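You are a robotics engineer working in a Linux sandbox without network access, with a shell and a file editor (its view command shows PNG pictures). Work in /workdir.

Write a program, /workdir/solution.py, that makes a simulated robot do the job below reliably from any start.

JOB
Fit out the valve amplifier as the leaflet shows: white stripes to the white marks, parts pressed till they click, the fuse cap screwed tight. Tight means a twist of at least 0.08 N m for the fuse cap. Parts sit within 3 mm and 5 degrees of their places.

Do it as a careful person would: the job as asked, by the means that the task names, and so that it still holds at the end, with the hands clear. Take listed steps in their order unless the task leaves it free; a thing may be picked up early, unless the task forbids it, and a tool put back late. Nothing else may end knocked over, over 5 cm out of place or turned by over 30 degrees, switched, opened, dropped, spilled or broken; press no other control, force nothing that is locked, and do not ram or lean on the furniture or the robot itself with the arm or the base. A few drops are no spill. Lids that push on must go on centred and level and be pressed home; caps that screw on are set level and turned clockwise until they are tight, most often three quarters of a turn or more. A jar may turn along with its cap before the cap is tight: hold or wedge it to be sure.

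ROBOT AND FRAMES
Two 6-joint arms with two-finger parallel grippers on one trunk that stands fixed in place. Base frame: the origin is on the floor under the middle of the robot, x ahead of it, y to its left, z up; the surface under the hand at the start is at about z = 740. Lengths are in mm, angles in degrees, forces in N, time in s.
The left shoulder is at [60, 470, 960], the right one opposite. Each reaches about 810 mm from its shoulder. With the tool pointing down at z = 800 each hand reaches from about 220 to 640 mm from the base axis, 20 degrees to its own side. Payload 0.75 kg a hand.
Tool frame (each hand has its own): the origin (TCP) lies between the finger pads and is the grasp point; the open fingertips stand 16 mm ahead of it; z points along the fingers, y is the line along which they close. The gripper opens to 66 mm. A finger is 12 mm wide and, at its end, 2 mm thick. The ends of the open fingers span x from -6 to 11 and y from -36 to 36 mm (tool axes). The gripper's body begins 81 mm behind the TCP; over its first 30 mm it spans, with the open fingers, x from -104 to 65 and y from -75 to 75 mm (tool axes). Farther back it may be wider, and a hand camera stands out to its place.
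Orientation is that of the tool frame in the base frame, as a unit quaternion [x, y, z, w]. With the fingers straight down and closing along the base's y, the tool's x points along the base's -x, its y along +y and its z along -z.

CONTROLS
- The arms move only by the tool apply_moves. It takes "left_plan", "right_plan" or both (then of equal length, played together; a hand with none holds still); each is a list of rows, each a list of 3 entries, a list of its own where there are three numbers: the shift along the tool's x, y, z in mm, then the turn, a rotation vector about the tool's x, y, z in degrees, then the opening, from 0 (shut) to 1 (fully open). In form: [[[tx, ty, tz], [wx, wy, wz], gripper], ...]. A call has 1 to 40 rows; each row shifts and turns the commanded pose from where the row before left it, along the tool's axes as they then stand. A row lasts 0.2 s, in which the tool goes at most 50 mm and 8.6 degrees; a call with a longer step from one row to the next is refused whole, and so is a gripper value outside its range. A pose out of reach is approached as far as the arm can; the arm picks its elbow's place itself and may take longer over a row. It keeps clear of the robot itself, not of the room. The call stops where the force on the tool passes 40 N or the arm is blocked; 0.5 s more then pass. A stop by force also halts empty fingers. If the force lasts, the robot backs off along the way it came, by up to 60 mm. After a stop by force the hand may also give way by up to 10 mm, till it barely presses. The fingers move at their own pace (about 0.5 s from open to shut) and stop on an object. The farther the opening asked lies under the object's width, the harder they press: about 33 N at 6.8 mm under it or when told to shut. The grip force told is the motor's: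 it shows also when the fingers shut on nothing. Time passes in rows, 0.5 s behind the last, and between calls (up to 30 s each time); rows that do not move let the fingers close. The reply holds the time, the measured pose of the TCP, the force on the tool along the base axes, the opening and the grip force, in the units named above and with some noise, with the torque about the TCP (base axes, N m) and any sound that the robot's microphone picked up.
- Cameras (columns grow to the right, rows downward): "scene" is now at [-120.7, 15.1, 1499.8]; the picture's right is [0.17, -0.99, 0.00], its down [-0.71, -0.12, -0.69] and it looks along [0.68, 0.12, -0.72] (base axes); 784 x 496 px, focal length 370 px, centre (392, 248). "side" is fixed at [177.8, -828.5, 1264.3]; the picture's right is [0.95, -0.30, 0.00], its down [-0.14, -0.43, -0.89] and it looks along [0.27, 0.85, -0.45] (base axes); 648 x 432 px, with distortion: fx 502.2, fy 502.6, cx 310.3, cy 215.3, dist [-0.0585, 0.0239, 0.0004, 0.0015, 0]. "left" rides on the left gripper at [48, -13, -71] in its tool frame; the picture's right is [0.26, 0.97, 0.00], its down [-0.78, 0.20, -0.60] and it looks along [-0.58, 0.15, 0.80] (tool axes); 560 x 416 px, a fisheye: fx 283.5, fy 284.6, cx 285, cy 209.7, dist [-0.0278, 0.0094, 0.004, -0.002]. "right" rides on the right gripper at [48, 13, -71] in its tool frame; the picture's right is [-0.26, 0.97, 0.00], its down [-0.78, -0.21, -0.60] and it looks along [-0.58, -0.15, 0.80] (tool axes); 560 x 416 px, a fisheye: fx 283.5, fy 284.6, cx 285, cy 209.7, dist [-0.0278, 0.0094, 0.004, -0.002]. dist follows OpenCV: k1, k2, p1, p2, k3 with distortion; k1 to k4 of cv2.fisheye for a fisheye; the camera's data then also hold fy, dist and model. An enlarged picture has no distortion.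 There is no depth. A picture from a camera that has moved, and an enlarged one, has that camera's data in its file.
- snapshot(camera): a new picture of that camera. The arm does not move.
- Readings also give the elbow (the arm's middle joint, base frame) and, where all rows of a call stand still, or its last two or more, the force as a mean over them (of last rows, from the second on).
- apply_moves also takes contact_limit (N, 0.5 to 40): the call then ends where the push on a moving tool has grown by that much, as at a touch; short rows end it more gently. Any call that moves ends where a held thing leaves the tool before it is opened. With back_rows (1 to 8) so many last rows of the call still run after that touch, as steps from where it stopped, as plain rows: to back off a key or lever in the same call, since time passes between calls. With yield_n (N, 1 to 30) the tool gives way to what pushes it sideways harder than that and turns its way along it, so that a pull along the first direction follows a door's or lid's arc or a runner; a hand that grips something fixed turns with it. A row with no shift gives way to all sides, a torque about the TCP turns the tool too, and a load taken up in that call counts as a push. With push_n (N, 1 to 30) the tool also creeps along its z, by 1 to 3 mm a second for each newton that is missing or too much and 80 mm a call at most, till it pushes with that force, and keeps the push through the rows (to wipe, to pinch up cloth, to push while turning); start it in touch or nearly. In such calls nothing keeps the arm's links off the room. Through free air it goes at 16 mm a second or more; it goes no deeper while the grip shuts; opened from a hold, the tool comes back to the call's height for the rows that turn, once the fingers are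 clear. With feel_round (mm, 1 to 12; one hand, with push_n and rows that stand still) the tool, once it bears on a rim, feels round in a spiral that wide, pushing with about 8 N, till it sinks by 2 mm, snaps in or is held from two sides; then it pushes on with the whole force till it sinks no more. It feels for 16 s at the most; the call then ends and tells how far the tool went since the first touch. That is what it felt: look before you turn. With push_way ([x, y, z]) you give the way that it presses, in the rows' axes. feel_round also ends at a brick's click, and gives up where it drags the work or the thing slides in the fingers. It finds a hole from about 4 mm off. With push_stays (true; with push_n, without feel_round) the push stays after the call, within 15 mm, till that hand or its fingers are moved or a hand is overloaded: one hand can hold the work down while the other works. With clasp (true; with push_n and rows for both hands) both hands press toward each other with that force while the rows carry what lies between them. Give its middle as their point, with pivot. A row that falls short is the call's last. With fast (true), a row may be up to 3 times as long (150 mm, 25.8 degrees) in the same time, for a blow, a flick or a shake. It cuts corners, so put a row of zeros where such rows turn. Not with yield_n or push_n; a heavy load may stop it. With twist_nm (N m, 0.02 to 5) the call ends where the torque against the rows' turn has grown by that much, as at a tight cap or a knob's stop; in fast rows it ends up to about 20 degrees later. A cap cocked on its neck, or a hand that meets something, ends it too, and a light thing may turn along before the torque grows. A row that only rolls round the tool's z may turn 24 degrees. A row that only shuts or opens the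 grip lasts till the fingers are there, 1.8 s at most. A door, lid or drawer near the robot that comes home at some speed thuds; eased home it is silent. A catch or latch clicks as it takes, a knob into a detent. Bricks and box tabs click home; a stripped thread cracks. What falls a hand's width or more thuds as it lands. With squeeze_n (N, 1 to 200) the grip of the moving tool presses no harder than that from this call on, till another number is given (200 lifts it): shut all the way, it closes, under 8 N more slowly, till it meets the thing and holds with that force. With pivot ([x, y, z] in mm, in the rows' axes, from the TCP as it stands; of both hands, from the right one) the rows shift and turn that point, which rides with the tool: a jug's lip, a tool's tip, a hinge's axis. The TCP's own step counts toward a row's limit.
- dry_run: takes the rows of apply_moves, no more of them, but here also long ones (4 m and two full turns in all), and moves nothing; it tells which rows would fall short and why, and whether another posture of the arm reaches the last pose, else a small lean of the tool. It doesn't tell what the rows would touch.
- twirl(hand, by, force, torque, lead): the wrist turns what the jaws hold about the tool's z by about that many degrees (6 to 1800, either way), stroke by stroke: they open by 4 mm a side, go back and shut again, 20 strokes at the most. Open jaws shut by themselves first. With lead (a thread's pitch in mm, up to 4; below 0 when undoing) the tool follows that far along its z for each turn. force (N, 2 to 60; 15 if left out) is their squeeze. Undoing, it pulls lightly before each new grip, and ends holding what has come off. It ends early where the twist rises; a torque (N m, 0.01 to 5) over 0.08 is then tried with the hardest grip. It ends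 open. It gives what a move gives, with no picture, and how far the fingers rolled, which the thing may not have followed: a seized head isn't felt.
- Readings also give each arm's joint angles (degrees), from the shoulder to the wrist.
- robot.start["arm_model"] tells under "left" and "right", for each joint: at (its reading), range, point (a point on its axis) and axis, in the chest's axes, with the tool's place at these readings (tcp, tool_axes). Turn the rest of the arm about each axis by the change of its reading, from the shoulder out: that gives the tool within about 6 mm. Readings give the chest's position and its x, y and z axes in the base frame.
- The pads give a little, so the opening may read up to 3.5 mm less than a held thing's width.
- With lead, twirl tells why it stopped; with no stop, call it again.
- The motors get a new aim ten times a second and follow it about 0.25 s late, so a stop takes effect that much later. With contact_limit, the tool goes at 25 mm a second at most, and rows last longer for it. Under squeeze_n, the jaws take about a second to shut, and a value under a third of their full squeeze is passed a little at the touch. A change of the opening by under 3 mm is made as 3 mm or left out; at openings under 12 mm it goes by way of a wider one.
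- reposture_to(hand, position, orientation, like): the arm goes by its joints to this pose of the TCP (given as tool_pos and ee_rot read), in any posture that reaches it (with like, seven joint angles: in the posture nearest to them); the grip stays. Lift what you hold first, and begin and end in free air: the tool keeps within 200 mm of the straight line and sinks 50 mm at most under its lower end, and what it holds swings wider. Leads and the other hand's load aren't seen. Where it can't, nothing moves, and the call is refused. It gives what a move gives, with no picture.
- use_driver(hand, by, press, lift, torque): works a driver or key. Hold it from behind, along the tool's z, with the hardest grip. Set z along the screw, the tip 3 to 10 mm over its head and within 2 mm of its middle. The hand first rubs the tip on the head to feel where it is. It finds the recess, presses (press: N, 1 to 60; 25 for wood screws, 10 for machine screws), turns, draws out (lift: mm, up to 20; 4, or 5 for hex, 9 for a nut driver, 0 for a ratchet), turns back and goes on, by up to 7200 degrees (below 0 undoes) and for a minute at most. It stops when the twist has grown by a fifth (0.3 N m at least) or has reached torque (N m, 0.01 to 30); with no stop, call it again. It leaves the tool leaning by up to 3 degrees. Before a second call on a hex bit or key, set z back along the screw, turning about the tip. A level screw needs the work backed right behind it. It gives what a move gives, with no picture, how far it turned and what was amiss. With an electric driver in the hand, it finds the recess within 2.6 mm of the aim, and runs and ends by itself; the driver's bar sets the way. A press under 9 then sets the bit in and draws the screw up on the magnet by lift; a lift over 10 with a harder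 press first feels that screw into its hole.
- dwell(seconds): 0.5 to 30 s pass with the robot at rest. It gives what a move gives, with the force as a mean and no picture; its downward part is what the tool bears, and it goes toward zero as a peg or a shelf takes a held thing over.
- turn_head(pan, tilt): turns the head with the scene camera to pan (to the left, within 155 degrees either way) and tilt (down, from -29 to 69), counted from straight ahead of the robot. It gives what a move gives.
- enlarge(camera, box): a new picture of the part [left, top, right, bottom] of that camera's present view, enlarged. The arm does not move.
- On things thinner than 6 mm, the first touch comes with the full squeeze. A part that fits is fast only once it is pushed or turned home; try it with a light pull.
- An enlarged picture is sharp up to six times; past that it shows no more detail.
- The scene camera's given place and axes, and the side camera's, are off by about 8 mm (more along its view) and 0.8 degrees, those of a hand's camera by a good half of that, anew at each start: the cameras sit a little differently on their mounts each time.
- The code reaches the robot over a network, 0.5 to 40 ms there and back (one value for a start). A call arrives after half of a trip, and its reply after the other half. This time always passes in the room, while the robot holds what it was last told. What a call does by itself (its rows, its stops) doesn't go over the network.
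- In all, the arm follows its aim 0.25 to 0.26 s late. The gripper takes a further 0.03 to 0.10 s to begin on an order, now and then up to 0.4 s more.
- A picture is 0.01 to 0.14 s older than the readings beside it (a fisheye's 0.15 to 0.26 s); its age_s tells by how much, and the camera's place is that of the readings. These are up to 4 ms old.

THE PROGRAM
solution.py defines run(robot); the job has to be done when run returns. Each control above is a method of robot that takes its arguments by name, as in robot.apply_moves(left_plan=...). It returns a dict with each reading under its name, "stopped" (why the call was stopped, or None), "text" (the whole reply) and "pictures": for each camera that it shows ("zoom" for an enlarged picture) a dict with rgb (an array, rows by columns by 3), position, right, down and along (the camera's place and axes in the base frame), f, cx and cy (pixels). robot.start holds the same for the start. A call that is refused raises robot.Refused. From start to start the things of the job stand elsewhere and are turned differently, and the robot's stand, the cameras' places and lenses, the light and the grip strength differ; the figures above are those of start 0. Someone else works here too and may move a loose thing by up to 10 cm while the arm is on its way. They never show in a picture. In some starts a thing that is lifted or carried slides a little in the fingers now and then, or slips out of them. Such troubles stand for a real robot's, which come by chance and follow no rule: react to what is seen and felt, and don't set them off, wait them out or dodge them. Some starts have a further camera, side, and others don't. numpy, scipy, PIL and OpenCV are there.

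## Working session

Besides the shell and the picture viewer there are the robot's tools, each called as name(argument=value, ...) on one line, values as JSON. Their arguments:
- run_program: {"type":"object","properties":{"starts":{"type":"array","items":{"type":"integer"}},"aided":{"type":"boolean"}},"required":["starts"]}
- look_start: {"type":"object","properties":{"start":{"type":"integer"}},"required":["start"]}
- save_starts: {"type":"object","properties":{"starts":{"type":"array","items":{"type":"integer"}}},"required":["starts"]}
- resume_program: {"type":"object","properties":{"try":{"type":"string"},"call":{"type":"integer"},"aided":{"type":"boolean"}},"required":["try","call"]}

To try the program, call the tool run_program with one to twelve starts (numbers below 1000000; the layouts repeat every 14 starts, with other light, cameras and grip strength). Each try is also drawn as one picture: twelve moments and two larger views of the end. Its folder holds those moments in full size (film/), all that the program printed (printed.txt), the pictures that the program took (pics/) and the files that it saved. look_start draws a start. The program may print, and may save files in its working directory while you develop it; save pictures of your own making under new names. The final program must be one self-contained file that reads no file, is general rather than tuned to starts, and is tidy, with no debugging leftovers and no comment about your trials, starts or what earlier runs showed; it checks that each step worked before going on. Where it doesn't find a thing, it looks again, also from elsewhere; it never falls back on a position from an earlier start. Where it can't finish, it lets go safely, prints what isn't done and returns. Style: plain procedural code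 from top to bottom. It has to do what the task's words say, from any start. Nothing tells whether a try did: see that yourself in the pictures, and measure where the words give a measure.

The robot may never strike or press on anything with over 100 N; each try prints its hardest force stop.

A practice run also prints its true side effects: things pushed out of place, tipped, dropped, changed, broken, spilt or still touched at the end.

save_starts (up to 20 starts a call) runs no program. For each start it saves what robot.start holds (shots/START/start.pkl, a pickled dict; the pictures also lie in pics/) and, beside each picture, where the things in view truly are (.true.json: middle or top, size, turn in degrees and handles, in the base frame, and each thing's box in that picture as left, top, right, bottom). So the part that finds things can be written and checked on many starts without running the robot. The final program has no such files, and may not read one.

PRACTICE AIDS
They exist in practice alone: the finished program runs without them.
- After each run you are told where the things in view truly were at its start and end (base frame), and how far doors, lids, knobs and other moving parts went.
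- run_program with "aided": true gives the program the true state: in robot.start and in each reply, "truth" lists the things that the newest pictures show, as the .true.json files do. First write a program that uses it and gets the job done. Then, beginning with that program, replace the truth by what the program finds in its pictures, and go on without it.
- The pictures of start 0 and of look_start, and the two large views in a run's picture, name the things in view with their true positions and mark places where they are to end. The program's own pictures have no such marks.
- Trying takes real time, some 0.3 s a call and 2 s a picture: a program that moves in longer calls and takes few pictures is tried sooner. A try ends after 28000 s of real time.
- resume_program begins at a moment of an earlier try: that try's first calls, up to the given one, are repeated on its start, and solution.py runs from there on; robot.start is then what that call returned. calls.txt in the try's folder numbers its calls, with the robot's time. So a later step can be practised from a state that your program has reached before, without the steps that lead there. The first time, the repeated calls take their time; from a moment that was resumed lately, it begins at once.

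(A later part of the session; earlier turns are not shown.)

```bash
cd /workdir; cat src/75_pick.py
```

```text
# ---------------------------------------------------------------------------------------------
# Picking parts up, looking them over, passing them on and setting them down
# ---------------------------------------------------------------------------------------------
TURNS = np.arange(0, 360, 0.5)
CLEAR = 0.18
OTHER_WAY = {"lying": "lying", "standing": "inverted", "inverted": "standing"}


def part_view(camera, kind, T, border):
    return look(camera, ball(middle_of(kind, T), np.hypot(kind.radius, kind.height / 2) + border))


def stripe_signs(view, kind, T):
    """For each turn of a valve at T about its axis, how clearly the view shows its stripe there, or NaN where it
    doesn't show that side. The stripe is an even, pale bar; a gleam on the base fades towards its edges."""
    out, side = (np.column_stack([sin(TURNS + a), -cos(TURNS + a), 0 * TURNS]) for a in (0, 90))
    (radius, _), (_, neck), *_ = kind.profile
    middles = np.array([(radius + 0.3) * out + z * Z for z in np.linspace(0.2, 0.8, 9) * neck])
    facing = (unit((carry(inv(T), view.camera[:3, 3]) - middles[4]) * [1, 1, 0]) * out).sum(1) > 0.5
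    points = carry(T, middles + np.linspace(-3.1, 3.1, 7)[:, None, None, None] * side)
    light = np.log(sample(view.rgb, project(view, points)).min(-1) + 15)
    fading = np.ptp(light[2:5], axis=0) + np.maximum(light[[1, 5]] - light[[0, 6]], 0).mean(0)
    steps = light[2:5].min(0) - light[[1, 5]].mean(0) - fading
    covered = hidden(points[::3].reshape(-1, 3), view.camera[:3, 3], view.covers, 0.5).reshape(3, 9, -1).any(0)
    clarity = np.sort(np.where(covered | ~inside(view, project(view, points[3])), -9, steps), 0)[-3]
    return np.where(facing & (clarity > -9), np.maximum(clarity, 0), np.nan)


def pin_signs(view, kind, T):
    """For each turn of a valve at T about its axis, how clearly the view shows the gleam of its pins there."""
    holes, step = (SMALL_PINS, 0.3) if kind is SMALL else (LARGE_PINS, 0.345)
    pins = np.array([(x, y, -z * kind.pins) for x, y in holes for z in (0.2, 0.35, 0.5, 0.65)])
    across = np.outer(np.arange(-6, 7) * step, unit(np.cross(Z, carry(inv(T), view.camera[:3, 3]))))
    points = carry(np.array([rz(turn) for turn in TURNS]), pins)[:, :, None] + across
    light = np.log(sample(view.rgb, project(view, carry(T, points))).mean(-1) + 15)
    ridge = light[..., 4:9] - np.maximum(light[..., :5], light[..., 8:])
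    return np.clip(ridge.reshape(len(TURNS), 4, 4, 5).mean(2), -0.3, 0.6).mean(1).max(1)


def stripe_turn(signs):
    """The turn at which some views show the stripe, and in how many of them; if in none, where they saw least."""
    seen, signs = np.isfinite(signs), np.nan_to_num(signs)
    near = maximum_filter1d(signs, 21, mode="wrap")
    if near.max() < CLEAR:
        return TURNS[gaussian_filter1d(seen.any(0) + 0.01 * seen.sum(0), 20, mode="wrap").argmin()], 0
    best = np.argmax((near * (near >= CLEAR)).sum(0) + 0.01 * signs.sum(0))
    weights = np.maximum(signs - 0.5 * near, 0).sum(0)[(np.arange(-20, 21) + best) % len(TURNS)]
    return TURNS[best] + np.linspace(-10, 10, 41) @ weights / weights.sum(), (near[:, best] >= CLEAR).sum()


def fuse_in_stand(view, T):
    """The fuse as it fits the view in its stand near T, which shows better than the fuse does."""
    _, _, outer, inner, height = FUSE_STAND[0]
    edges = stand_edges(0, 0, outer, inner, height, 1.5)
    T = fit([view], lambda eye: edges, T, freedom(T, (6, 6, 1.5), (0, 0, 0)), 5).pose
    view.covers += placed(T, [drum(inner, 0, height - 2)])
    fuse = matched(view, FUSE, "standing", T, 0, 0.4, 0.3)
    fuse.score += 0.45 * (fuse.edges > 0.25)
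    return fuse


def close_matches(view, part):
    """The part as it fits a close view about where it was: as it lay, the other way round and, if a knob, turned."""
    kind, T = part.kind, part.pose
    if kind is FUSE and part.stance == "standing" and near_stand(FUSE, T):
        return [fuse_in_stand(view, shift(*T[:2, 3], MAT))]
    rise, found = 7 if on_deck(kind, T) else 3, []
    for stance, T in ((part.stance, T), (OTHER_WAY[part.stance], flipped(kind, T))):
        if stance in sum(STANCES[kind], []):
            first = matched(view, kind, stance, T, 5, 6, rise)
            if kind.pins and stance == "standing":      # its inside is in the shade, so the colours tell little
                first.score = max(first.score, first.edges ** 2)
            turns = range(10, 360, 10) if kind in KNOBS and stance == "standing" else ()
            found += [first] + [matched(view, kind, stance, first.pose @ rz(turn), 0, 1, 1) for turn in turns]
    return found


def cap_is_reversed(view, T):
    """Whether the end of the cap that the view shows belies the pose T: its foot is hollow, its top evenly lit."""
    eye = carry(inv(T), view.camera[:3, 3])
    end = CAP.height * (eye[2] > CAP.height / 2)
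    rim, middle = (np.log(sample(view.rgb, project(view, carry(T, ring_points(r, end, 24))))[:, :2].mean(-1) + 10)
                   for r in (11.2, 7.5))
    hollow = np.percentile(np.abs(rim - middle), 60) > 0.12 + 0.25 * abs(unit(eye - end * Z)[2])
    return hollow == (end > 0)


def look_closely(hand, part):
    """Measure a loose part's pose with the hand's camera. If it doesn't show clearly where it was, look round
    there, then also from higher up. Tell whether it was in place."""
    kind, middle = part.kind, middle_of(part.kind, part.pose)
    others = [other for other in world.loose if other is not part]
    close = part_view(hand, kind, part.pose, 30)
    close.covers += chassis_solids() + bodies(others) + world.tray_solids * (floor_under(middle) == TABLE)
    found = close_matches(close, part)
    for higher in (False, True):
        if any(map(is_clear, found)):
            break
        view = look_down(hand, middle, 160, 240) if higher else look(hand, ball(middle, 120))
        plan = view and plan_view([view], middle[:2] - 160, middle[:2] + 160, others)
        for other in likeliest(candidates(plan, kind, sum(STANCES[kind], []), 6), [kind], others) if plan else ():
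            other.score *= 0.85
            found.append(other)
    best = max(found, key=lambda guess: guess.edges * guess.score)
    if best.score < 0.25:
        world.loose.remove(part)
        world.refuted.append(part)
        raise Trouble(f"the {kind.name} is not where it was")
    swing = angle(best.pose[:3, 2], part.pose[:3, 2])
    in_place = norm(middle_of(kind, best.pose) - middle) < 12 and min(swing, 180 - swing) < 20
    part.stance, part.pose, world.measured = best.stance, best.pose, [part] * bool(is_clear(best))
    if kind in LONG and part.stance == "lying":     # it can't lie deeper than its floor
        middle = middle_of(kind, part.pose)
        part.pose = shift(z=np.clip(floor_under(middle) + 0.95 * kind.radius - 1 - middle[2], 0, 3)) @ part.pose
    if kind is CAP and in_place and cap_is_reversed(close, part.pose):
        part.stance, part.pose = OTHER_WAY[part.stance], flipped(kind, part.pose)
    return in_place


def load_seen(hand, views):
    """The load's pose in the hand as some views show it, and the score of that. A long part may have slid between
    the pads, and a knob may have turned."""
    load, T = arms[hand].load, tool(hand)
    twists = freedom(T @ shift(*PAD), (3, 0.5, 3), (0.8, 5, 0.8))
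    found = fit(views, load.kind.outline, T @ load.pose, twists, 4)
    if load.kind in LONG and found.score < 0.42:
        wide = freedom(T @ shift(*PAD), (3, 1.5, 3), (2.5, 5, 2.5))
        slid = max((fit(views, load.kind.outline, T @ shift(x, 0, z) @ load.pose, wide)
                    for x, z, _ in [(0, 0, 0), *ring_points(11, 0, 6)]), key=lambda f: f.support * f.score)
        if slid.support > found.support + 11 and slid.score > found.score + 0.12:
            found = slid
    if load.kind in KNOBS and found.support > 16:
        twists = np.vstack([twists, freedom(found.pose, (0, 0, 0), (0, 0, 4))])
        turns = {turn: fit(views, load.kind.outline, found.pose @ rz(turn), twists, 0) for turn in range(-72, 73, 6)}
        found = turns[max(turns, key=lambda turn: turns[turn].support * turns[turn].score * (1 - abs(turn) / 400))]
    return inv(T) @ found.pose, found.score


def differs(kind, A, B, slide, swing):
    return norm(middle_of(kind, A) - middle_of(kind, B)) > slide or angle(A[:3, 2], B[:3, 2]) > swing


def lies_as_it_did(hand):
    """Measure the load anew with its hand's camera; tell whether that shows it much as before."""
    check_hold(hand)
    load = arms[hand].load
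    view = part_view(hand, load.kind, tool(hand) @ load.pose, 12)
    pose, score = load_seen(hand, [view])
    same = score > load.score - 0.15 and not differs(load.kind, pose, load.pose, 6, 8)
    load.pose, load.score, load.view = pose if score > 0.25 else load.pose, score, view
    return same


def between_pads(kind, pose):
    """A part's pose in the hand, brought into line with the pads; the cover yields by a few degrees only."""
    middle = pose[:3, 3] + pose[:3, 2] * ((PAD - pose[:3, 3]) @ pose[:3, 2])
    if kind is COVER:
        square = np.cross(pose[:3, 0], Y * np.sign(pose[1, 0]))
        square *= sin(4) / max(norm(square), sin(4))
    else:
        square = np.cross(pose[:3, 2], pose[:3, 2] * [1, 0, 1])
    return shift(*middle * [1, 0, 1]) @ turned(np.degrees(square)) @ shift(*-middle) @ pose


def close_on(hand, kind, T, width, lift=0):
    """Shut the fingers on the part at T, gently till it is lifted by so much; it is then the hand's load."""
    grip(hand, 0, 6)
    pose = between_pads(kind, inv(tool(hand)) @ T)
    if lift:
        straight(hand, shift(z=lift) @ tool(hand), 3)
    if not max(width - 6, 1) < grip(hand, 0) < width + (5.5 if kind is COVER else 2.5):
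        return False
    arms[hand].load = Record(kind=kind, pose=pose, width=arms[hand].width, tries=0, score=0)
    return True


def approach(hand, T):
    """A posture from which the hand's camera sees the place of a grasp at T."""
    for back, up in ((65, 0), (45, 25), (25, 40), (40, 0), (25, 0)):
        q = posture(hand, shift(z=up) @ T @ shift(z=-back), 2)
        if np.abs(q - posture(hand, T, 0)).max() < 60:
            return q
    raise Trouble("a place is out of reach")


def pick_up(parts, choose):
    """Pick up the part that is easiest to get; choose(hand, part) tells the ways of doing so."""
    option = best_pick(parts, choose)
    if not option:
        world.refuted, world.measured = world.refuted + parts, []
        raise Trouble(f"there is no grasp on the {parts[0].kind.name}")
    hand, part = option.hand, option.part
    park(OTHER[hand])
    for _ in range(4):
        arms[hand].opening = OPENING
        travel(hand, approach(hand, part.pose @ option.hold), 2)
        in_place = look_closely(hand, part)
        option = best_pick([part], lambda taker, _: choose(hand, part) if taker == hand else [])
        if not option:
            raise Trouble(f"there is no grasp on the {part.kind.name}")
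        goal = part.pose @ option.hold
        step, swing = inv(tool(hand)) @ goal, np.abs(posture(hand, goal) - joints(hand)).max()
        if in_place and swing < 45 and norm(turn_of(step)) < 25 and norm(step[:3, 3]) < 95:
            break
    else:
        travel(hand, approach(hand, goal))
    arms[hand].opening = option.opening
    straight(hand, goal @ shift(z=-24))
    straight(hand, goal, 5)
    settle_at(hand, goal, PAD, 1, 3)
    scooped = part.stance == "lying" and abs(goal[2, 1]) > sin(15)
    if scooped:     # the lower finger has to stay down as it shuts
        straight(hand, shift(z=-5) @ goal, 2)
    world.loose.remove(part)
    map_room()
    held = close_on(hand, part.kind, part.pose, option.width, 10 * scooped)
    if not held or part.kind is FUSE:
        world.refuted.append(part)
    if not held:
        grip(hand, option.opening)
        straight(hand, goal @ shift(z=-24))
        raise Trouble(f"the grasp on the {part.kind.name} missed")
    straight(hand, shift(z=30) @ goal, 6)
    check_hold(hand)
    return option


def check_hold(hand):
    if arms[hand].width < arms[hand].load.width - 6 or arms[hand].width < 1:
        name, arms[hand].load = arms[hand].load.kind.name, None
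        raise Trouble(f"the {name} slipped out of the hand")


def show(hand, point, facing):
    """Hold a point of the load up with a direction of it (both in the tool's frame) towards the scene camera;
    tell the view and the load's pose in it, if the arm can do that."""
    eye, arm = state.head[:3, 3], arms[hand]
    places = np.array([(x, -SIDE[hand] * y, z) for x in (260, 360) for y in (90, 220) for z in (1000, 1100)])
    poses = np.array([along(place, eye - place, Z) @ rz(spin) for place in places for spin in range(0, 360, 15)])
    poses = poses @ inv(along(point, facing, np.roll(facing, 1) + 0.1))
    q = posture(hand, poses)
    cost = strain(q) + np.nan_to_num(np.abs(q - joints(hand)).max(1)) / 40 + norm(poses[:, :3, 3] - eye, axis=1) / 150
    other = arm_solids(OTHER[hand], joints(OTHER[hand]), OPENING)
    for i in np.argsort(cost)[:min(40, np.isfinite(cost).sum())]:
        points = arm_points(hand, q[i], arm.width, arm.load)
        if (clearance(points[None])[0] >= 20 and gap(points, other) > 40 and points[:-len(FOREARM_POINTS), 0].min() > 80
                and not hidden(ball(carry(poses[i], point), 20), eye, forearm_solids(hand, q[i]) + other).any()):
            travel(hand, q[i], 2)
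            T = tool(hand) @ arm.load.pose
            view = part_view("scene", arm.load.kind, T, 18)
            found = fit([view], arm.load.kind.outline, T, freedom(frame(carry(T, Z * 20)), [3] * 3, [1.5] * 3), 4)
            return Record(view=view, pose=found.pose, score=found.score)
    return None


def show_side(hand, side):
    load = arms[hand].load
    return show(hand, carry(load.pose, 10 * Z), load.pose[:3, :3] @ (sin(side), -cos(side), -0.2))


def find_stripe(hand, sides, needed, shown=(), signs=()):
    """Show the scene camera sides of the held valve till so many show its stripe; if none does, go by its pins."""
    load, sides, shown = arms[hand].load, list(sides), list(shown)
    signs = [np.full(len(TURNS), np.nan), *signs, *(stripe_signs(s.view, load.kind, s.pose) for s in shown)]
    turn, views = stripe_turn(signs)
    while sides and views < needed:
        side = min(sides, key=lambda side: abs(wrap(side - turn)))
        sides.remove(side)
        new = (not views or abs(wrap(side - turn)) < 70) and show_side(hand, side)
        if new:
            shown.append(new)
            signs.append(stripe_signs(new.view, load.kind, new.pose))
            turn, views = stripe_turn(signs)
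    if not views and shown:
        turn = TURNS[sum(pin_signs(s.view, load.kind, s.pose) for s in shown).argmax()]
    load.pose = load.pose @ rz(turn)


def find_load(hand):
    """Find the load anew with the scene camera: it may have swung between the pads or lie the other way round."""
    load, pad = arms[hand].load, tool(hand) @ shift(*PAD)
    view = look("scene", ball(pad[:3, 3], load.kind.height))
    guesses = [pad @ ry(swing) @ shift(*-PAD) @ load.pose for swing in range(0, 360, 12)]
    found = [fit([view], load.kind.outline, T, freedom(pad, (6, 3, 6), (1.5, 5, 1.5)), 3)
             for T in guesses + [tool(hand) @ flipped(load.kind, load.pose)]]
    best = max(found, key=lambda f: f.support * (1 - 0.25 / max(f.score, 0.01)))
    load.pose = between_pads(load.kind, inv(tool(hand)) @ best.pose)


def end_is_closed(view, T):
    """Whether the upper end of the screen at T is evenly lit, as the inside of a tube is not."""
    points = carry(T, np.vstack([ring_points(r, SCREEN.height, 24) for r in (3, 6, 9, 12, 14)]))
    light = np.log(sample(view.rgb, project(view, points)).mean(-1) + 10)
    return np.ptp(np.percentile(light, (5, 95))) < 0.3


def find_closed_end(hand, ahead):
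    """Show the scene camera either end of the held screen, from the side that is ahead of the fingers."""
    load = arms[hand].load
    for slant in (0.7, 0.7, 0.3, 0.3):
        shown = show(hand, carry(load.pose, Z * SCREEN.height), unit(load.pose[:3, 2] + slant * ahead))
        if not shown or not end_is_closed(shown.view, shown.pose):
            load.pose = flipped(SCREEN, load.pose)
        if shown:
            return
    raise Trouble("the screen can't be shown to the camera")


def look_over(hand):
    """Find out just how a long part lies in the hand that picked it up."""
    load = arms[hand].load
    for _ in range(2):
        lies_as_it_did(hand)
        signs = [stripe_signs(load.view, load.kind, tool(hand) @ load.pose)] if load.kind.pins else []
        ahead = unit(Z - load.pose[:3, 2] * load.pose[2, 2])
        sides = list(heading(ahead @ load.pose[:3, :3]) + np.array([45, 135, 0, 180, 90]))
        shown = None
        while sides and not shown:
            shown = show_side(hand, sides.pop(0))
        if not shown or shown.score > 0.47:
            break
        find_load(hand)
    if load.kind.pins:
        find_stripe(hand, sides, 1, [shown] * bool(shown), signs)
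    if load.kind is SCREEN:
        find_closed_end(hand, ahead)


def hand_over(giver, plan):
    """Pass the load, which is at the meeting place, to the other hand."""
    taker, load = OTHER[giver], arms[giver].load
    T = tool(giver) @ load.pose
    arms[taker].opening = plan.opening
    travel(taker, posture(taker, T @ shift(z=55) @ plan.hold, 0), 2)
    check_hold(giver)
    T = tool(giver) @ load.pose
    found = fit([part_view(taker, load.kind, T, 15)], load.kind.outline, T,
                freedom(T @ shift(z=load.kind.height / 2), (3, 3, 2), (1.5, 1.5, 0)), 4)
    T = found.pose if found.score > 0.25 else T
    straight(taker, T @ plan.hold, 6)
    settle_at(taker, T @ plan.hold, PAD, 1, 3)
    try:
        taken = close_on(taker, load.kind, T, plan.width)
    except Trouble:         # the call ends where the taker's fingers pull the part out of the giver's
        taken = close_on(taker, load.kind, T, plan.width)
    if not taken:
        grip(taker, plan.opening)
        straight(taker, T @ shift(z=55) @ plan.hold)
        raise Trouble(f"the {load.kind.name} was not taken over")
    arms[giver].load = None
    grip(giver, load.width + 14)
    straight(giver, tool(giver) @ shift(z=-60), 12, 0)
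    park(giver)


def pass_on(giver, job):
    """Pass the load into a grasp with which the other hand can fit it; tell whether there was a way."""
    for _ in range(3):
        if job.kind in LONG:
            look_over(giver)
        plan = plan_handover(giver, job)
        if not plan:
            return False
        travel(giver, posture(giver, plan.pose), 2)
        if lies_as_it_did(giver):
            break
    hand_over(giver, plan)
    return True


def set_down(hand, job=None, keep_off=()):
    """Set the load down clear of some solids, and if for a job, where it is easy to take for that."""
    load = arms[hand].load
    tilt = angle(load.pose[:3, 2], -Z)
    stance = "lying" if load.kind in LONG + [FUSE] or 60 < tilt < 135 else "standing" if tilt < 90 else "inverted"
    rest = best_rest(hand, stance, job, keep_off)
    goal = rest @ inv(load.pose)
    travel(hand, posture(hand, shift(z=25) @ goal, 0))
    straight(hand, shift(z=3) @ goal, 6)
    straight(hand, shift(z=-1.2) @ goal, 2)
    if norm(tool(hand)[:3, 3] - goal[:3, 3]) > 20:
        raise Trouble(f"the {load.kind.name} did not get to its resting place")
    arms[hand].load = None
    world.loose.append(Record(kind=load.kind, stance=stance, pose=rest, edges=0, score=1))
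    grip(hand, load.width + 13)
    withdraw(hand)
    map_room()
    if stance == "lying" and rest[2, 2] > 0.1:
        survey()


def roll_aside(part, way):
    """Push a lying part sideways with shut fingertips."""
    hand = min(HANDS, key=lambda hand: best_push(hand, part, way)[1])
    park(OTHER[hand])
    arms[hand].opening = OPENING
    travel(hand, approach(hand, best_push(hand, part, way)[0]), 2)
    in_place = look_closely(hand, part)
    start, cost = best_push(hand, part, way)
    if in_place and cost < 30:
        grip(hand, 0, 8)
        travel(hand, posture(hand, shift(z=25) @ start, 0))
        straight(hand, start, 5)
        settle_at(hand, start, TIP, 1, 3)
        world.measured = []
        straight(hand, shift(*way + 3 * unit(way)) @ start, 1.5)
        withdraw(hand)
        survey()


def make_room(parts, choose):
    """If it is hard to pick up any of the parts, move a neighbour away, or roll one of them clear."""
    option = best_pick(parts, choose)
    cost = option.cost if option else 45
    distance = lambda other: min(norm(other.pose[:3, 3] - part.pose[:3, 3]) for part in parts)
    for other in sorted(world.loose, key=distance) if cost > 12 else ():
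        if other.kind not in (FUSE, parts[0].kind) and distance(other) < 220:
            freed = best_pick(parts, choose, other)
            if freed and freed.cost < cost - 5 and best_pick([other], picks_to_move):
                hand = pick_up([other], picks_to_move).hand
                return set_down(hand, keep_off=[drum(170, TABLE, DECK, freed.part.pose[:2, 3])])
    for part, distance in itertools.product(parts, (12, -12, 24, -24)) if cost > 20 else ():
        way = distance * unit(np.cross(Z, part.pose[:3, 2]))
        rolled = Record(**{**vars(part), "pose": shift(*way) @ part.pose})
        freed = part.stance == "lying" and best_pick([rolled], choose, part)
        if freed and freed.cost < cost - 6 and min(best_push(hand, part, way)[1] for hand in HANDS) < 20:
            return roll_aside(part, way)
```

```bash
cd /workdir; cat src/80_fit.py src/90_run.py
```

```text
# ---------------------------------------------------------------------------------------------
# Fitting parts
# ---------------------------------------------------------------------------------------------
FEELING = np.vstack([np.zeros((3, 3)), ring_points(1, 0, 4)[[0, 2, 1, 3]], ring_points(1.8, 0, 5)])
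TRIES = 3
TIGHT = 0.14        # N m


def loose(kind):
    """The loose parts of a kind; one that has fallen on the chassis comes first."""
    if not any(part.kind is kind for part in world.loose):
        search(kind)
    parts = [part for part in world.loose if part.kind is kind]
    return [part for part in parts if on_deck(kind, part.pose)] or parts


def take(job):
    """Get a part into a hand that can fit it: directly, by way of the other hand, or after setting it down anew."""
    seats = {hand: seat_grasps(hand, job) for hand in HANDS}
    for detour in (7, 14, 22, 30):
        def choose(hand, part):
            if not upright(part):
                return picks_across(hand, part)
            moves = picks_to_move(hand, part) if job.kind is not FUSE else []
            for option in moves:
                option.cost += seats[hand][1].min(initial=5) + detour
            return picks_to_fit(hand, part, seats[hand]) + moves

        make_room(loose(job.kind), choose)
        option = pick_up(loose(job.kind), choose)
        passed = not upright(option.part) and pass_on(option.hand, job)
        hand = OTHER[option.hand] if passed else option.hand
        if option.fits or passed and job.kind in LONG + [FUSE]:
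            return hand
        set_down(hand, job)
    raise Trouble(f"no hand can fit the {job.kind.name}")


def seat_view(camera, job):
    """A view of the chassis round a job's seat."""
    around = np.clip(job.pose[:3, 3] * [1, 1, 0] + ring_points(110, 0, 8), (-150, -100, 0), (150, 100, 0))
    return chassis_view(camera, world.chassis, np.vstack([around, ball(carry(job.pose, Z * (job.rims[0] + 30)), 25)]))


def chassis_fit(view, job):
    loads = [solid for hand, arm in arms.items() if arm.load for solid in placed(tool(hand), solids_of(arm.load))]
    return fit([Record(**{**vars(view), "covers": view.covers + loads})], chassis_outline, world.chassis,
               freedom(world.chassis @ job.pose, (4, 4, 3), (1, 1, 1)), 4)


def chassis_seen(hand, job):
    """The chassis' pose as a hand's camera shows it round a job's seat."""
    found = chassis_fit(seat_view(hand, job), job)
    if found.score < 0.4:
        raise Trouble("the chassis is not where it was")
    return found.pose


def views_of_load(hand, job):
    """The chassis' pose, and views of the load over it from the hand and from the head that agree on that pose."""
    check_hold(hand)
    chassis, load = chassis_seen(hand, job), arms[hand].load
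    views = [part_view(hand, load.kind, tool(hand) @ load.pose, 10), seat_view("scene", job)]
    found = chassis_fit(views[1], job)
    views[1].camera = chassis @ inv(found.pose) @ views[1].camera
    for view in views:
        view.covers += placed(chassis, CHASSIS_SOLIDS + bodies(world.fitted))
    return chassis, views[:1 + (found.score > 0.4)]


def line_up(hand, job):
    """Bring the load over its seat, and tell the seat's pose on the chassis, turned as suits the arm."""
    load = arms[hand].load
    if job.kind.pins:
        find_stripe(hand, np.arange(-157.5, 180, 45), 2)
    spins = np.array([rz(spin) for spin in SPINS.get(job.kind, [0])])
    cost = seat_costs(hand, job, spins @ inv(load.pose))
    if not np.isfinite(cost.min()):
        load.tries = TRIES
        raise Trouble(f"the seat of the {job.kind.name} is out of reach")
    place = job.pose @ spins[cost.argmin()]
    park(OTHER[hand])
    travel(hand, posture(hand, world.chassis @ place @ shift(z=job.rims[0] + 16) @ inv(load.pose), 0), 2)
    return place


def height_over(hand, seat):
    return (inv(seat) @ tool(hand) @ arms[hand].load.pose)[2, 3]


def bear_down(hand, seat, height, force=0):
    """Move the load down its seat's axis to a height, pressing with a force on top of that."""
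    load = arms[hand].load
    start, end = (seat @ shift(z=z) @ inv(load.pose) for z in (height_over(hand, seat), height))
    path = line(hand, start, end, 2)
    pushes = [jacobian(hand, q, load.pose[:3, 3])[:, :3] @ (-force * seat[:3, 2]) for q in path]
    play({hand: rows_along(hand, path, pushes)})
    return height_over(hand, seat)


def sinks_past(hand, seat, rim):
    """Lower the load gently along the seat's axis; tell whether it goes past the height of a rim (pins: half way)."""
    load = arms[hand].load
    above = seat @ shift(z=rim + 3.5) @ inv(load.pose)
    straight(hand, above, 5)
    settle_at(hand, above, load.pose[:3, 3], 0.5, 4)
    return all(any(bear_down(hand, seat, height, force) < height + 1.5 for force in (0, 2, 4))
               for height in ((rim - 3.5, rim / 2) if load.kind.pins else (rim - 3.5,)))


def pass_rim(hand, job, place, rim):
    """Get the load past a rim, measuring it anew after each miss; tell the seat's pose."""
    load = arms[hand].load
    for offset in FEELING:
        chassis, views = views_of_load(hand, job)
        pose, score = load_seen(hand, views)
        if score < 0.25:
            load.tries = TRIES
            raise Trouble(f"the {load.kind.name} is not to be seen in the hand")
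        shifted, load.pose = differs(load.kind, pose, load.pose, 12, 10), pose
        if shifted:
            raise Trouble(f"the {load.kind.name} has shifted in the hand")
        seat = chassis @ place @ shift(*offset)
        if sinks_past(hand, seat, rim):
            chassis, views = views_of_load(hand, job)
            pose, score = load_seen(hand, views)
            miss = inv(chassis @ place) @ tool(hand) @ pose
            if score > 0.25 and norm(miss[:2, 3]) < 4 and miss[2, 3] < rim and angle(miss[:3, 2], Z) < 12:
                return seat @ rz(-heading(miss[:3, 0]) * (load.kind in KNOBS))
        straight(hand, seat @ shift(z=rim + 12) @ inv(load.pose), 4, 2)
    raise Trouble(f"the {load.kind.name} does not go into its seat")


def press_home(hand, job, seat, forces):
    """Press the load into its seat, harder and harder, till it clicks or, if it has no click, is down."""
    height = bear_down(hand, seat, job.stop - 2)
    for force in forces:
        if "snap" in state.heard or height < job.stop + (-6 if job.clicks else 1):
            break
        height = bear_down(hand, seat, max(height - 5, job.stop - 4), force)
    bear_down(hand, seat, height - 0.5, 5 * job.clicks)


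def press_on_top(job):
    """Press a part that stands in its seat home with shut fingertips."""
    rows, holds = grasps([job.kind.height], range(-36, 37, 6), range(0, 360, 15), [TIP[2]])
    poses = world.chassis @ job.pose @ shift(z=8) @ holds
    best = {hand: best_pose(hand, poses, (rows[:, 1] / 12) ** 2, 0, [lifted(35), lifted(-10)]) for hand in HANDS}
    hand = min(HANDS, key=lambda hand: best[hand][1])
    if best[hand][1] > 40:
        raise Trouble(f"the top of the {job.kind.name} is out of reach")
    park(OTHER[hand])
    grip(hand, 0)
    travel(hand, posture(hand, shift(z=35) @ poses[best[hand][0]], 0), 2)
    seat, hold = chassis_seen(hand, job) @ job.pose, holds[best[hand][0]]
    straight(hand, seat @ shift(z=job.stop + 10) @ hold, 6)
    settle_at(hand, seat @ shift(z=job.stop + 10) @ hold, TIP)
    arms[hand].load = Record(pose=inv(hold))
    try:
        press_home(hand, job, seat, (8, 14, 20, 25, 29) if job.clicks else (5,))
    finally:
        arms[hand].load = None
    withdraw(hand)
    return hand


def seat_error(camera, job):
    """How far above its seat the camera shows a fitted part; infinite if it doesn't show it there."""
    T = world.chassis @ job.pose @ shift(z=job.stop)
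    view = part_view(camera, job.kind, T, 45)
    view.covers += placed(world.chassis, CHASSIS_SOLIDS + [solid for other in world.fitted if other is not job
                                                           for solid in solids_of(other)])
    found = fit([view], job.kind.outline, T, freedom(T, (1.5, 1.5, 4), (1, 1, 0)), 4)
    return (inv(T) @ found.pose)[2, 3] if found.score > 0.3 else np.inf


def seat_part(hand, job):
    """Put the load into its seat, press it in and let go."""
    load = arms[hand].load
    load.tries += 1
    place = line_up(hand, job)
    state.heard = ""
    for rim in job.rims:
        seat = pass_rim(hand, job, place, rim)
    world.fitted.append(job)
    try:
        press_home(hand, job, seat, (5, 10, 15, 20, 25) if job.clicks else (4,))
    finally:
        arms[hand].load = None
        map_room()
    grip(hand, load.width + 10)
    withdraw(hand)


def fit_part(job):
    """Fit a part and make sure that it is home: by its click, or if it has none, by the look of it."""
    hand = next((hand for hand in HANDS if arms[hand].load), None)
    if job not in world.fitted:
        hand = hand or take(job)
        seat_part(hand, job)
    for _ in range(3):
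        if job.clicks and "snap" in state.heard:
            return
        error = seat_error(hand, job) if hand else np.inf
        if error > 3.5:
            park(*HANDS)
            error = min(error, seat_error("scene", job))
        if error < 3.5 and not job.clicks:
            return
        if error > 10:
            world.fitted.remove(job)
            raise Trouble(f"the {job.kind.name} is not in its seat")
        hand = press_on_top(job)
    raise Trouble(f"the {job.kind.name} does not go home")


def tighten(job):
    """Screw the cap down, stroke by stroke, till two strokes running end at a twist that makes it tight."""
    holds = np.array([job.pose @ shift(z=19) @ rz(-turn) @ DOWN @ shift(*-PAD) for turn in np.arange(0, 360, 7.5)])
    hand = min(HANDS, key=lambda hand: np.median(strain(posture(hand, world.chassis @ holds))))

    def stroke(chassis):
        path = posture(hand, chassis @ holds, 0)
        path = np.roll(path, -np.nan_to_num(np.abs(path[:, 5] + 146 * SIDE[hand]), nan=360).argmin(), 0)[:40]
        if np.isnan(path).any():
            raise Trouble("the fuse cap is out of reach")
        return path

    park(OTHER[hand])
    arms[hand].opening = 40
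    travel(hand, stroke(shift(z=40) @ world.chassis)[0], 2)
    path, stops = stroke(chassis_seen(hand, job)), 0
    start = forward(hand, path[0])
    straight(hand, start, 6)
    for _ in range(8):
        follow({hand: paced(hand, [joints(hand), path[0]], spin=8.2)})
        settle_at(hand, start, PAD, 1, 3)
        if grip(hand, 0, 28) < 2 * CAP.radius - 6:
            raise Trouble("the fuse cap is not on its holder")
        stops = stops + 1 if play({hand: rows_along(hand, path[1:])}, twist_nm=TIGHT) else 0
        grip(hand, 38)
        if stops == 2:
            return withdraw(hand)
    raise Trouble("the fuse cap does not get tight")


# ---------------------------------------------------------------------------------------------
# The job, in the leaflet's order: the part, its place, the height of its foot when it is home
# and the heights above that at which it has to pass a rim.
# ---------------------------------------------------------------------------------------------
STEPS = ([(COVER, TRANSFORMER, 0, (51, 40)), (FUSE, FUSE_HOLDER, 0, (20,)), (CAP, FUSE_HOLDER, 12, (20,))]
         + [(CAPACITOR, place, 0, (12,)) for place in CLAMPS]
         + [(SMALL, socket[:2], 12.7, (10,)) for socket in SOCKETS[:2]] + [(BROWN, SOCKETS[4][:2], 17, (14,))]
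         + [(SCREEN, socket[:2], 0, (69, 13)) for socket in SOCKETS[:2]]
         + [(LARGE, socket[:2], 17, (14,)) for socket in SOCKETS[2:4]]
         + [(kind, SHAFTS[i], 3, (13,)) for kind, i in ((BLACK_KNOB, 1), (GREY_KNOB, 0), (GREY_KNOB, 2))])
JOBS = [Record(kind=kind, pose=shift(*place, z), rims=rims, stop=6 * (kind is CAP),
               clicks=kind not in (COVER, FUSE, CAP)) for kind, place, z, rims in STEPS]


def get_bearings():
    for pan, tilt in ((2, 47), (2, 47), (7, 50), (-3, 44)):
        try:
            turn_head(pan, tilt)
            calibrate()
            return survey()
        except Exception as trouble:
            print(f"Trouble: {trouble}.")
            go_home()
    raise Trouble("the chassis and its trays are not to be seen")


def clear_the_way(goal):
    """Move the parts that the chassis would push along."""
    stand, way = (hull(np.vstack([carry(T, FOOTPRINT + z * Z) for T in poses for z in (50, -50)]))
                  for poses in ([world.chassis], [world.chassis, goal]))
    for part in list(world.loose):
        points = carry(part.pose, part.kind.points)
        if gap(points, [way]) < min(8, gap(points, [stand]) - 4) and best_pick([part], picks_to_move):
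            set_down(pick_up([part], picks_to_move).hand, keep_off=[way])


def draw_up(tolerance):
    """Bring the chassis to within so much of where the hands can work on it; square it if it will turn."""
    yaw = heading(world.chassis[:3, 0])
    yaw += np.clip(90 * round(yaw / 90) - yaw, -15, 15)
    for attempt in range(5):
        goal = chassis_goal(yaw if attempt < 2 else heading(world.chassis[:3, 0]))
        if way_to_go(world.chassis, goal) < tolerance:
            return
        clear_hands()
        clear_the_way(goal)
        slide_chassis(goal)
        survey()


def clear_hands(keep=False):
    """Take the hands off whatever they are at and park them; they may keep a part that is ready to be fitted."""
    for hand, arm in arms.items():
        if not arm.load or arm.width < max(arm.load.width - 6, 1):
            arm.load = None
            grip(hand, arm.width + 12)
    for hand, arm in sorted(arms.items(), key=lambda item: item[1].load is not None):
        for _ in range(3):
            if clearance(arm_points(hand, joints(hand), arm.width, arm.load)[None])[0] < 12:
                withdraw(hand, 35)
        if arm.load and not (keep and 0 < arm.load.tries < TRIES):
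            set_down(hand)
        park(hand)


def persist(step, *arguments):
    """Do a step; after a trouble, clear the hands, look everything over and try again."""
    for attempt in range(10):
        try:
            if attempt:
                clear_hands(keep=True)
                moved = check_chassis()
                survey()
                if moved > 30 and step is not draw_up:
                    draw_up(60)
            return step(*arguments)
        except Exception as trouble:
            print(f"Trouble: {trouble}.")
    raise Trouble("a step failed again and again")


def run(robot):
    undone = [f"the {job.kind.name} is not fitted" for job in JOBS]
    undone.insert(3, "the fuse cap is not screwed tight")
    try:
        begin(robot)
        get_bearings()
        with contextlib.suppress(Trouble):
            persist(draw_up, 24)
        for job in JOBS:
            for step in [fit_part] + [tighten] * (job.kind is CAP):
                persist(step, job)
                undone.pop(0)
    except Exception as trouble:
        print(f"Giving up: {trouble}.")
    for _ in range(3):
        try:
            clear_hands()
            break
        except Exception as trouble:
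            print(f"Trouble: {trouble}.")
    print("Not done: " + "; ".join(undone) + "." if undone else "The amplifier is fitted out.")
```

```bash
cd /workdir; cat dev/off.py dev/wrap.py dev/tr.py dev/build.sh; ls runs | tail -12; ls runs/050_start323 | head -40; grep -n "plan_handover" runs/050_start323/out.txt | cut -c1-220
```

```text
import sys; sys.path.insert(0,'/workdir')
import glob as _g
for _f in sorted(_g.glob('/workdir/src/*.py'))+['/workdir/dev/wrap.py']: exec(compile(open(_f).read(),_f,'exec'))
import glob, json
from PIL import Image
DEV.out=sys.stdout; print=builtins.print; fit=_fit; find_parts=_find_parts
def getview(run,i):
    D=undump('%s/v/%03d.pkl'%(rundir(run),i)); v=view_of(dict(rgb=cv2.imdecode(D['png'],1),f=D['f'],cx=D['centre'][0]+.5,cy=D['centre'][1]+.5),D['camera']); v.covers=D['covers']; v.D=D; return v
def rundir(r): return r if '/' in r else glob.glob('/workdir/runs/%s_start%s'%tuple(r.split(':')))[0]
def sheet(ims,out='/workdir/view/a.png',cols=3,w=None):
    if w: ims=[cv2.resize(i,(w,int(i.shape[0]*w/i.shape[1])),interpolation=cv2.INTER_AREA) for i in ims]
    H=max(i.shape[0] for i in ims);W=max(i.shape[1] for i in ims);cols=min(cols,len(ims))
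    M=np.zeros((H*((len(ims)+cols-1)//cols),W*cols,3),np.uint8)
    for k,i in enumerate(ims): M[(k//cols)*H:(k//cols)*H+i.shape[0],(k%cols)*W:(k%cols)*W+i.shape[1]]=i
    Image.fromarray(M).save(out)
import re
_gains={}
def gains_of(run):
    """white balance for runs that were recorded without one"""
    if run not in _gains:
        f=rundir(run)+'/gains.pkl'
        if os.path.exists(f): _gains[run]=pickle.load(open(f,'rb'))
        elif int(rundir(run).split('/')[-1][:3])>31: _gains[run]=dict(scene=1,left=1,right=1)
        else:
            G={}
            for i in range(3,18):
                v=getview(run,i); p='%s/v/%03d_camera_sighting.pkl'%(rundir(run),i)
                if v.D['by']=='chassis_view': G.setdefault(v.D['cam'],[]).append(table_colour(v,undump(p)['pose'] if os.path.exists(p) else v.camera@inv(camera_sighting(v,chassis_outline,v.D['chassis'],8,2.5,6).camera)))
            _gains[run]={c:100/np.median(g,0) for c,g in G.items()}; pickle.dump(_gains[run],open(f,'wb'))
    return _gains[run]
def bview(run,i):
    D=undump('%s/v/%03d.pkl'%(rundir(run),i)); v=view_of(dict(rgb=np.float32(cv2.imdecode(D['png'],1)*gains_of(run)[D['cam']]),f=D['f'],cx=D['centre'][0]+.5,cy=D['centre'][1]+.5),D['camera']); v.covers=D['covers']; v.D=D; return v
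def views_by(run,by):
    return [int(f[-7:-4]) for f in sorted(glob.glob(rundir(run)+'/v/[0-9][0-9][0-9].pkl')) if undump(f)['by']==by]
state.reading={'time':0}
RUNS=['031:43','031:46','031:47','031:49','031:50','031:53','031:54','024:28','024:30','024:31','024:34','024:37','024:38']

# ======================= development wrappers =======================
import pickle, time, os, sys, io, contextlib, traceback, builtins
np.set_printoptions(precision=1, suppress=True, linewidth=220)
cv2.setNumThreads(1)
KINDS={k.name:k for k in SEARCH_ORDER}
def d6(T): return np.r_[T[:3,3],turn_of(T)]
DEV=Record(calls=0,views=0,out=None,ims=[],truth=None)
def log(*a):
    DEV.out.write('%6.1f #%d '%(state.reading['time'] if hasattr(state,'reading') else 0,DEV.calls)+' '.join(('%.2f'%x if isinstance(x,float) else str(x)) for x in a)+'\n'); DEV.out.flush()
def print(*a):
    e=sys.exc_info()[1]
    if e is not None and not isinstance(e,Trouble): log('EXCEPTION',traceback.format_exc()); builtins.print('EXCEPTION')
    log('PRINT',*a); builtins.print(*a)
_note=note
def note(reply):
    state.reading=reply; return _note(reply)
class Proxy:
    def __init__(s,r): s.r=r; s.start=r.start; s.Refused=r.Refused
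    def __getattr__(s,n):
        f=getattr(s.r,n)
        def g(**k):
            DEV.calls+=1
            r=f(**k)
            odd=[l for l in r['text'].splitlines() if not any(l.startswith(p) for p in ('stops so far','time','left joints','right joints','left_','right_','chest','head pan','truth'))] if n not in('enlarge','snapshot') else []
            if odd or r.get('stopped'): log('  TEXT',n,r.get('stopped'),' | '.join(odd)[:400])
            if 'truth' in r: DEV.truth=r['truth']
            return r
        return g
class Pk(pickle.Pickler):
    def persistent_id(s,o):
        if isinstance(o,Record) and hasattr(o,'profile'): return o.name
    def reducer_override(s,o):
        if isinstance(o,Record): return (dict,(),None,None,iter([kv for kv in vars(o).items() if kv[0]!='view']+[('__rec__',1)]))
        return NotImplemented
class Up(pickle.Unpickler):
    def persistent_load(s,n): return KINDS[n]
def revive(o,memo):
    if id(o) in memo: return memo[id(o)]
    if isinstance(o,dict):
        if '__rec__' in o:
            r=memo[id(o)]=Record(); vars(r).update({k:revive(v,memo) for k,v in o.items() if k!='__rec__'}); return r
        return {k:revive(v,memo) for k,v in o.items()}
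    if isinstance(o,(list,tuple)): return type(o)(revive(v,memo) for v in o)
    return o
def dump(o,name):
    with open(name,'wb') as f: Pk(f).dump(o)
def undump(name): return revive(Up(open(name,'rb')).load(),{})
def snapshot_state():
    return dict(state={k:v for k,v in vars(state).items() if k not in('robot','reading','lenses')},lenses={c:{k:(v if k!='rgb' else v.shape) for k,v in l.items()} for c,l in state.lenses.items()},
                world={k:v for k,v in vars(world).items() if k!='heights'},arms=arms,calls=DEV.calls,views=DEV.views)
def checkpoint(tag):
    dump(snapshot_state(),'ck%04d.pkl'%DEV.calls); log('CHECKPOINT',tag)
def restore(name):
    D=undump(name); vars(state).update(D['state']); vars(world).update(D['world']); arms.update(D['arms'])
    state.lenses={c:{**l,'rgb':np.zeros(l['rgb'],np.uint8)} for c,l in D['lenses'].items()}
    DEV.calls,DEV.views=D['calls'],D['views']
    world.fitted=[next(j for j in JOBS if j.kind is f.kind and np.allclose(j.pose,f.pose)) for f in world.fitted]
    if not hasattr(state,'gains'): state.gains=pickle.load(open(os.path.dirname(name)+'/gains.pkl','rb'))
    for p in world.loose: p.edges=0
    world.measured=getattr(world,'measured',[])
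    if hasattr(world,'backdrop'): map_room()
def overlay(view,items):
    im=np.ascontiguousarray(np.clip(view.raw,0,255).astype(np.uint8)).copy()
    for outline,T,col in items:
        for p in trace(view,outline,T,np.zeros((1,6))).pixels: cv2.circle(im,(int(p[0]*16),int(p[1]*16)),13,col,-1,cv2.LINE_AA,4)
    return im
def keep_image(name,im): cv2.imwrite(name,im[...,::-1],[cv2.IMWRITE_JPEG_QUALITY,92])
_look,_fit=look,fit
def look(camera,points):
    v=_look(camera,points); DEV.views+=1; v.id=DEV.views; v.items=[]; v.cam=camera
    os.makedirs('v',exist_ok=True)
    dump(dict(png=cv2.imencode('.png',np.clip(np.asarray(v.raw)+.5,0,255).astype(np.uint8))[1],camera=v.camera,f=v.f,centre=v.centre,covers=v.covers,cam=camera,tools={h:tool(h) for h in HANDS},loads={h:arms[h].load for h in HANDS},
              chassis=getattr(world,'chassis',None),fitted=world.fitted,loose=world.loose,by=sys._getframe(1).f_code.co_name,call=DEV.calls),'v/%03d.pkl'%v.id)
    return v
def fit(views,outline,T,twists,*a,**k):
    r=_fit(views,outline,T,twists,*a,**k); v=views[0]
    if hasattr(v,'id'):
        who=sys._getframe(1).f_code.co_name
        if who!='matched': log('  fit v%d %s %s score %.2f sup %d'%(v.id,v.cam,who,r.score,r.support),'moved',d6(inv(T)@r.pose))
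        for v in views:
            im=overlay(v,[(outline,r.pose,(255,255,0))]); cv2.putText(im,'%d %s %.2f'%(v.id,who,r.score),(4,16),0,.55,(255,255,0),1,cv2.LINE_AA); keep_image('v/%03d.jpg'%v.id,im)
            dump(dict(T=T,pose=r.pose,covers=v.covers,camera=v.camera),'v/%03d_%s.pkl'%(v.id,who))
    return r
_find_parts=find_parts
def find_parts(plan,wanted,*a):
    t=time.process_time(); parts=_find_parts(plan,wanted,*a); plan.free=None
    keep_image('survey%04d.jpg'%DEV.calls,np.rot90(overlay(plan,[(p.kind.outline,p.pose,(255,255,0)) for p in parts]+[(lambda e,st=st:tray_edges(st),T,(255,0,0)) for T,st in zip(world.trays,(STANDS,FUSE_STAND))])))
    log('survey %.0fs'%(time.process_time()-t),len(parts),'of',len(wanted),' '.join('%s/%s%d(%d,%d)'%(p.kind.name[:7],p.stance[0],p.score*100,*p.pose[:2,3]) for p in parts)); return parts
def traced(name,show=lambda r,*a,**k:''):
    f=globals()[name]
    def g(*a,**k):
        t=time.process_time(); r=f(*a,**k); log(name,[x if isinstance(x,(str,int)) else round(x,1) for x in a if isinstance(x,(str,int,float))],show(r,*a,**k),'cpu %.1f'%(time.process_time()-t)); return r
    globals()[name]=g
def force(h): return np.array(state.reading[h+'_wrist_force'])
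def _init(s,*a): Exception.__init__(s,*a); log('TROUBLE',*a,'in',[f.name for f in traceback.extract_stack()[-7:-1] if f.name!='g'])
Trouble.__init__=_init
def session(body):
    def run(robot):
        DEV.out=open('out.txt','w')
        try: body(Proxy(robot))
        except Exception: log('CRASH',traceback.format_exc()); builtins.print('CRASH',traceback.format_exc()[-300:])
        log('END cpu',time.process_time())
    return run
def resume(robot,name):
    state.robot=robot; restore(name); note(robot.start)
def true_offset(kind,seat_local,tag=''):
    if 'truth' not in state.robot.start: return
    tr=state.robot.snapshot(camera='scene').get('truth')
    if not tr: return
    tr=tr if isinstance(tr,list) else tr['things']
    ch=[t for t in tr if 'chassis' in t['name']][0]; C=shift(*ch['centre'][:2],DECK)@rz(ch['yaw'])
    own=[t for t in tr if t['name'].endswith(kind.name)]
    if not own: return log('TRUE none')
    t=min(own,key=lambda t:norm((carry(inv(C@seat_local),t['centre']))[:2]))
    log('TRUE',tag,kind.name,'foot',carry(inv(C@seat_local),t['centre'])-Z*(kind.height-kind.pins)/2,'yaw',wrap(t['yaw']-ch['yaw']),'tilt',t['tilt'])
traced('check_chassis',lambda r:(round(r,1),d6(world.chassis)))
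traced('choose_handles',lambda r,g:r and [(h,carry(o.hold,PAD).round(),int(acos(-o.hold[2,2])),round(float(o.cost),1)) for h,o in r.items()])
def hs(H): return 'z%.0f t%.0f turn%.0f'%(carry(H,PAD)[2],atan2(H[2,0],-H[2,2]),heading(H[:3,1]))
traced('pick_up',lambda o,*a:(o.part.kind.name,o.hand,hs(o.hold),'cost %.1f'%o.cost,o.fits,o.part.pose[:3,3],'q',joints(o.hand)))
traced('close_on',lambda r,h,k,T,w,*a:(r,arms[h].width))
traced('plan_handover',lambda o,*a:o and (hs(o.hold),'cost %.1f'%o.cost,o.pose[:3,3]))
traced('stripe_turn',lambda r,s,*a:(round(float(wrap(r[0])),1),int(r[1]),[(round(float(np.nanmax(np.r_[x,0])),2),int(wrap(TURNS[np.nan_to_num(x).argmax()]))) for x in s]))
traced('end_is_closed',lambda r,view,T:(r,np.ptp(np.percentile(np.log(sample(view.rgb,project(view,carry(T,np.vstack([ring_points(r,76,24) for r in (3,6,9,12,14)])))).mean(-1)+10),(5,95)))))
traced('bear_down',lambda r,h,seat,*a:(d6(inv(seat)@tool(h)@arms[h].load.pose),'F',force(h),'w',arms[h].width))
traced('line_up',lambda r,h,job:(hs(inv(arms[h].load.pose)),'q',joints(h)))
traced('set_down',lambda r,*a,**k:world.loose[-1].pose[:3,3]); traced('drag',lambda r,g:(d6(world.chassis),[arms[h].width for h in HANDS]))
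traced('press_home',lambda r,*a:state.heard); traced('press_on_top'); traced('find_stripe',lambda r,*a:r); traced('seat_error',lambda r,*a:r); traced('search'); traced('make_room'); traced('roll_aside',lambda r,p,w:w)
traced('tighten',lambda r,j:state.reading['right_wrist_torque']+state.reading['left_wrist_torque'])
_fit_part,_seat_part,_tighten,_play=fit_part,seat_part,tighten,play
def fit_part(job):
    log('======== JOB',JOBS.index(job),job.kind.name); checkpoint('job %d'%JOBS.index(job)); DEV.job=job
    return _fit_part(job)
def seat_part(hand,job):
    checkpoint('taken'); r=_seat_part(hand,job); true_offset(job.kind,job.pose,'END'); return r
def tighten(job):
    checkpoint('tighten'); r=_tighten(job); true_offset(job.kind,job.pose,'TIGHT'); return r
def play(plans,*a,**k):
    r=_play(plans,*a,**k)
    if 'twist_nm' in k: log('  stroke',r,[(arms[h].width,joints(h)[5].round(),state.reading[h+'_wrist_torque']) for h in plans])
    return r
_load_seen,_views_of_load,_sinks_past=load_seen,views_of_load,sinks_past
def views_of_load(hand,job):
    c,v=_views_of_load(hand,job); DEV.seat=c@job.pose; return c,v
def load_seen(hand,views):
    p=_load_seen(hand,views)
    r=p; p=r[0]
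    if sys._getframe(1).f_code.co_name=='pass_rim':
        m=inv(DEV.seat)@tool(hand)@p; log('  twist %.1f'%heading(m[:3,0])) if arms[hand].load.kind in KNOBS else 0; log('  LOAD views',len(views),'foot',m[:3,3],'lean',np.degrees(m[:2,2]),'change',d6(inv(arms[hand].load.pose)@p))
    return r
traced('sinks_past',lambda r,*a:r); traced('lies_as_it_did',lambda r,h:(r,round(arms[h].load.score,2),hs(inv(arms[h].load.pose)))); traced('find_load',lambda r,h:hs(inv(arms[h].load.pose))); traced('look_down',lambda r,*a:bool(r))
_look_closely,_matched=look_closely,matched
def matched(view,*a):
    r=_matched(view,*a)
    if hasattr(view,'id'): DEV.found.append(r)
    return r
def look_closely(hand,part):
    DEV.found=[]; T0=part.pose
    try: return _look_closely(hand,part)
    finally: log('look_closely v%d'%DEV.views,part.kind.name,part.stance,' '.join('%d/%d%s'%(100*b.edges,100*b.score,b.stance[0]) for b in sorted(DEV.found,key=lambda b:-b.score)[:3]),'moved',(middle_of(part.kind,part.pose)-middle_of(part.kind,T0)).round(),int(angle(T0[:3,2],part.pose[:3,2])))
_stripe_signs=stripe_signs
def stripe_signs(view,kind,T):
    dump(dict(T=T,kind=kind,covers=view.covers),'v/%03d_stripe.pkl'%view.id); return _stripe_signs(view,kind,T)
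_run=run
@session
def run(robot): _run(robot)
def go_on(ck,last=99,tight=False):
    @session
    def run(robot):
        resume(robot,'/workdir/runs/'+ck)
        if tight: persist(tighten,JOBS[2])
        for job in JOBS[:last+1]:
            if job in world.fitted: continue
            persist(fit_part,job)
            if job.kind is CAP: persist(tighten,job)
        clear_hands()
    return run
_drag_play=play
def play(plans,*a,**k):
    f=sys._getframe(1)
    if f.f_code.co_name=='drag': log('  drag pulls',f.f_locals['pull'][:2],f.f_locals['couple'][:2],'F',force('left'),force('right'),[arms[h].width for h in HANDS],d6(world.chassis)[[0,1,5]])
    return _drag_play(plans,*a,**k)
#!/bin/bash
cd /workdir; cat src/*.py dev/wrap.py "$@" > solution.py; python -m py_compile solution.py && wc -l solution.py
048_start0
049_start323
050_start322
050_start323
050_start325
050_start326
050_start330
050_start331
050_start332
050_start333
050_start334
050_start335
calls.txt
ck0098.pkl
ck0121.pkl
ck0161.pkl
ck0170.pkl
ck0188.pkl
ck0198.pkl
ck0217.pkl
ck0251.pkl
ck0273.pkl
ck0290.pkl
ck0317.pkl
ck0338.pkl
ck0364.pkl
ck0405.pkl
ck0429.pkl
ck0454.pkl
ck0503.pkl
ck0528.pkl
ck0556.pkl
ck0580.pkl
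ck0605.pkl
ck0637.pkl
ck0661.pkl
ck0693.pkl
ck0723.pkl
ck0747.pkl
ck0777.pkl
ck0800.pkl
ck0808.pkl
ck0828.pkl
ck0836.pkl
ck0856.pkl
ck0875.pkl
film
film.png
out.txt
pics
printed.txt
solution.py
182: 479.8 #263 plan_handover ['right'] ('z47 t-6 turn-90', 'cost 1.5', array([ 427.3,  -70.5, 1003. ])) cpu 4.2
214: 547.5 #304 plan_handover ['right'] ('z47 t-24 turn-60', 'cost 3.1', array([ 418.5,  -81. , 1080.2])) cpu 4.1
252: 632.1 #353 plan_handover ['left'] ('z45 t30 turn30', 'cost 8.6', array([ 428.9,  -46.7, 1006. ])) cpu 9.6
309: 773.1 #417 plan_handover ['right'] ('z45 t-0 turn15', 'cost 1.4', array([ 320.3,  125.2, 1007.2])) cpu 3.6
358: 867.0 #468 plan_handover ['left'] None cpu 2.0
369: 900.6 #485 plan_handover ['left'] ('z45 t-0 turn-30', 'cost 1.0', array([ 333.1,  -49.6, 1009.4])) cpu 0.6
377: 907.9 #490 plan_handover ['left'] ('z45 t-0 turn-0', 'cost 0.8', array([ 333.6,   52.5, 1009.5])) cpu 0.1
419: 991.9 #544 plan_handover ['left'] ('z57 t-18 turn-120', 'cost 2.7', array([ 315.6,  -34.7, 1019.1])) cpu 0.1
461:1071.0 #594 plan_handover ['left'] ('z62 t-30 turn-165', 'cost 4.4', array([ 332.7,  -54.3, 1091. ])) cpu 3.4
507:1161.2 #651 plan_handover ['left'] ('z62 t-0 turn-165', 'cost 0.7', array([ 334.4,   45.4, 1009. ])) cpu 0.4
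558:1262.3 #713 plan_handover ['left'] ('z62 t18 turn45', 'cost 5.1', array([ 320. ,  -43.8, 1006. ])) cpu 23.0
613:1398.0 #766 plan_handover ['left'] ('z62 t-0 turn-45', 'cost 1.2', array([ 414.3,  -29.6, 1004.3])) cpu 1.8
```

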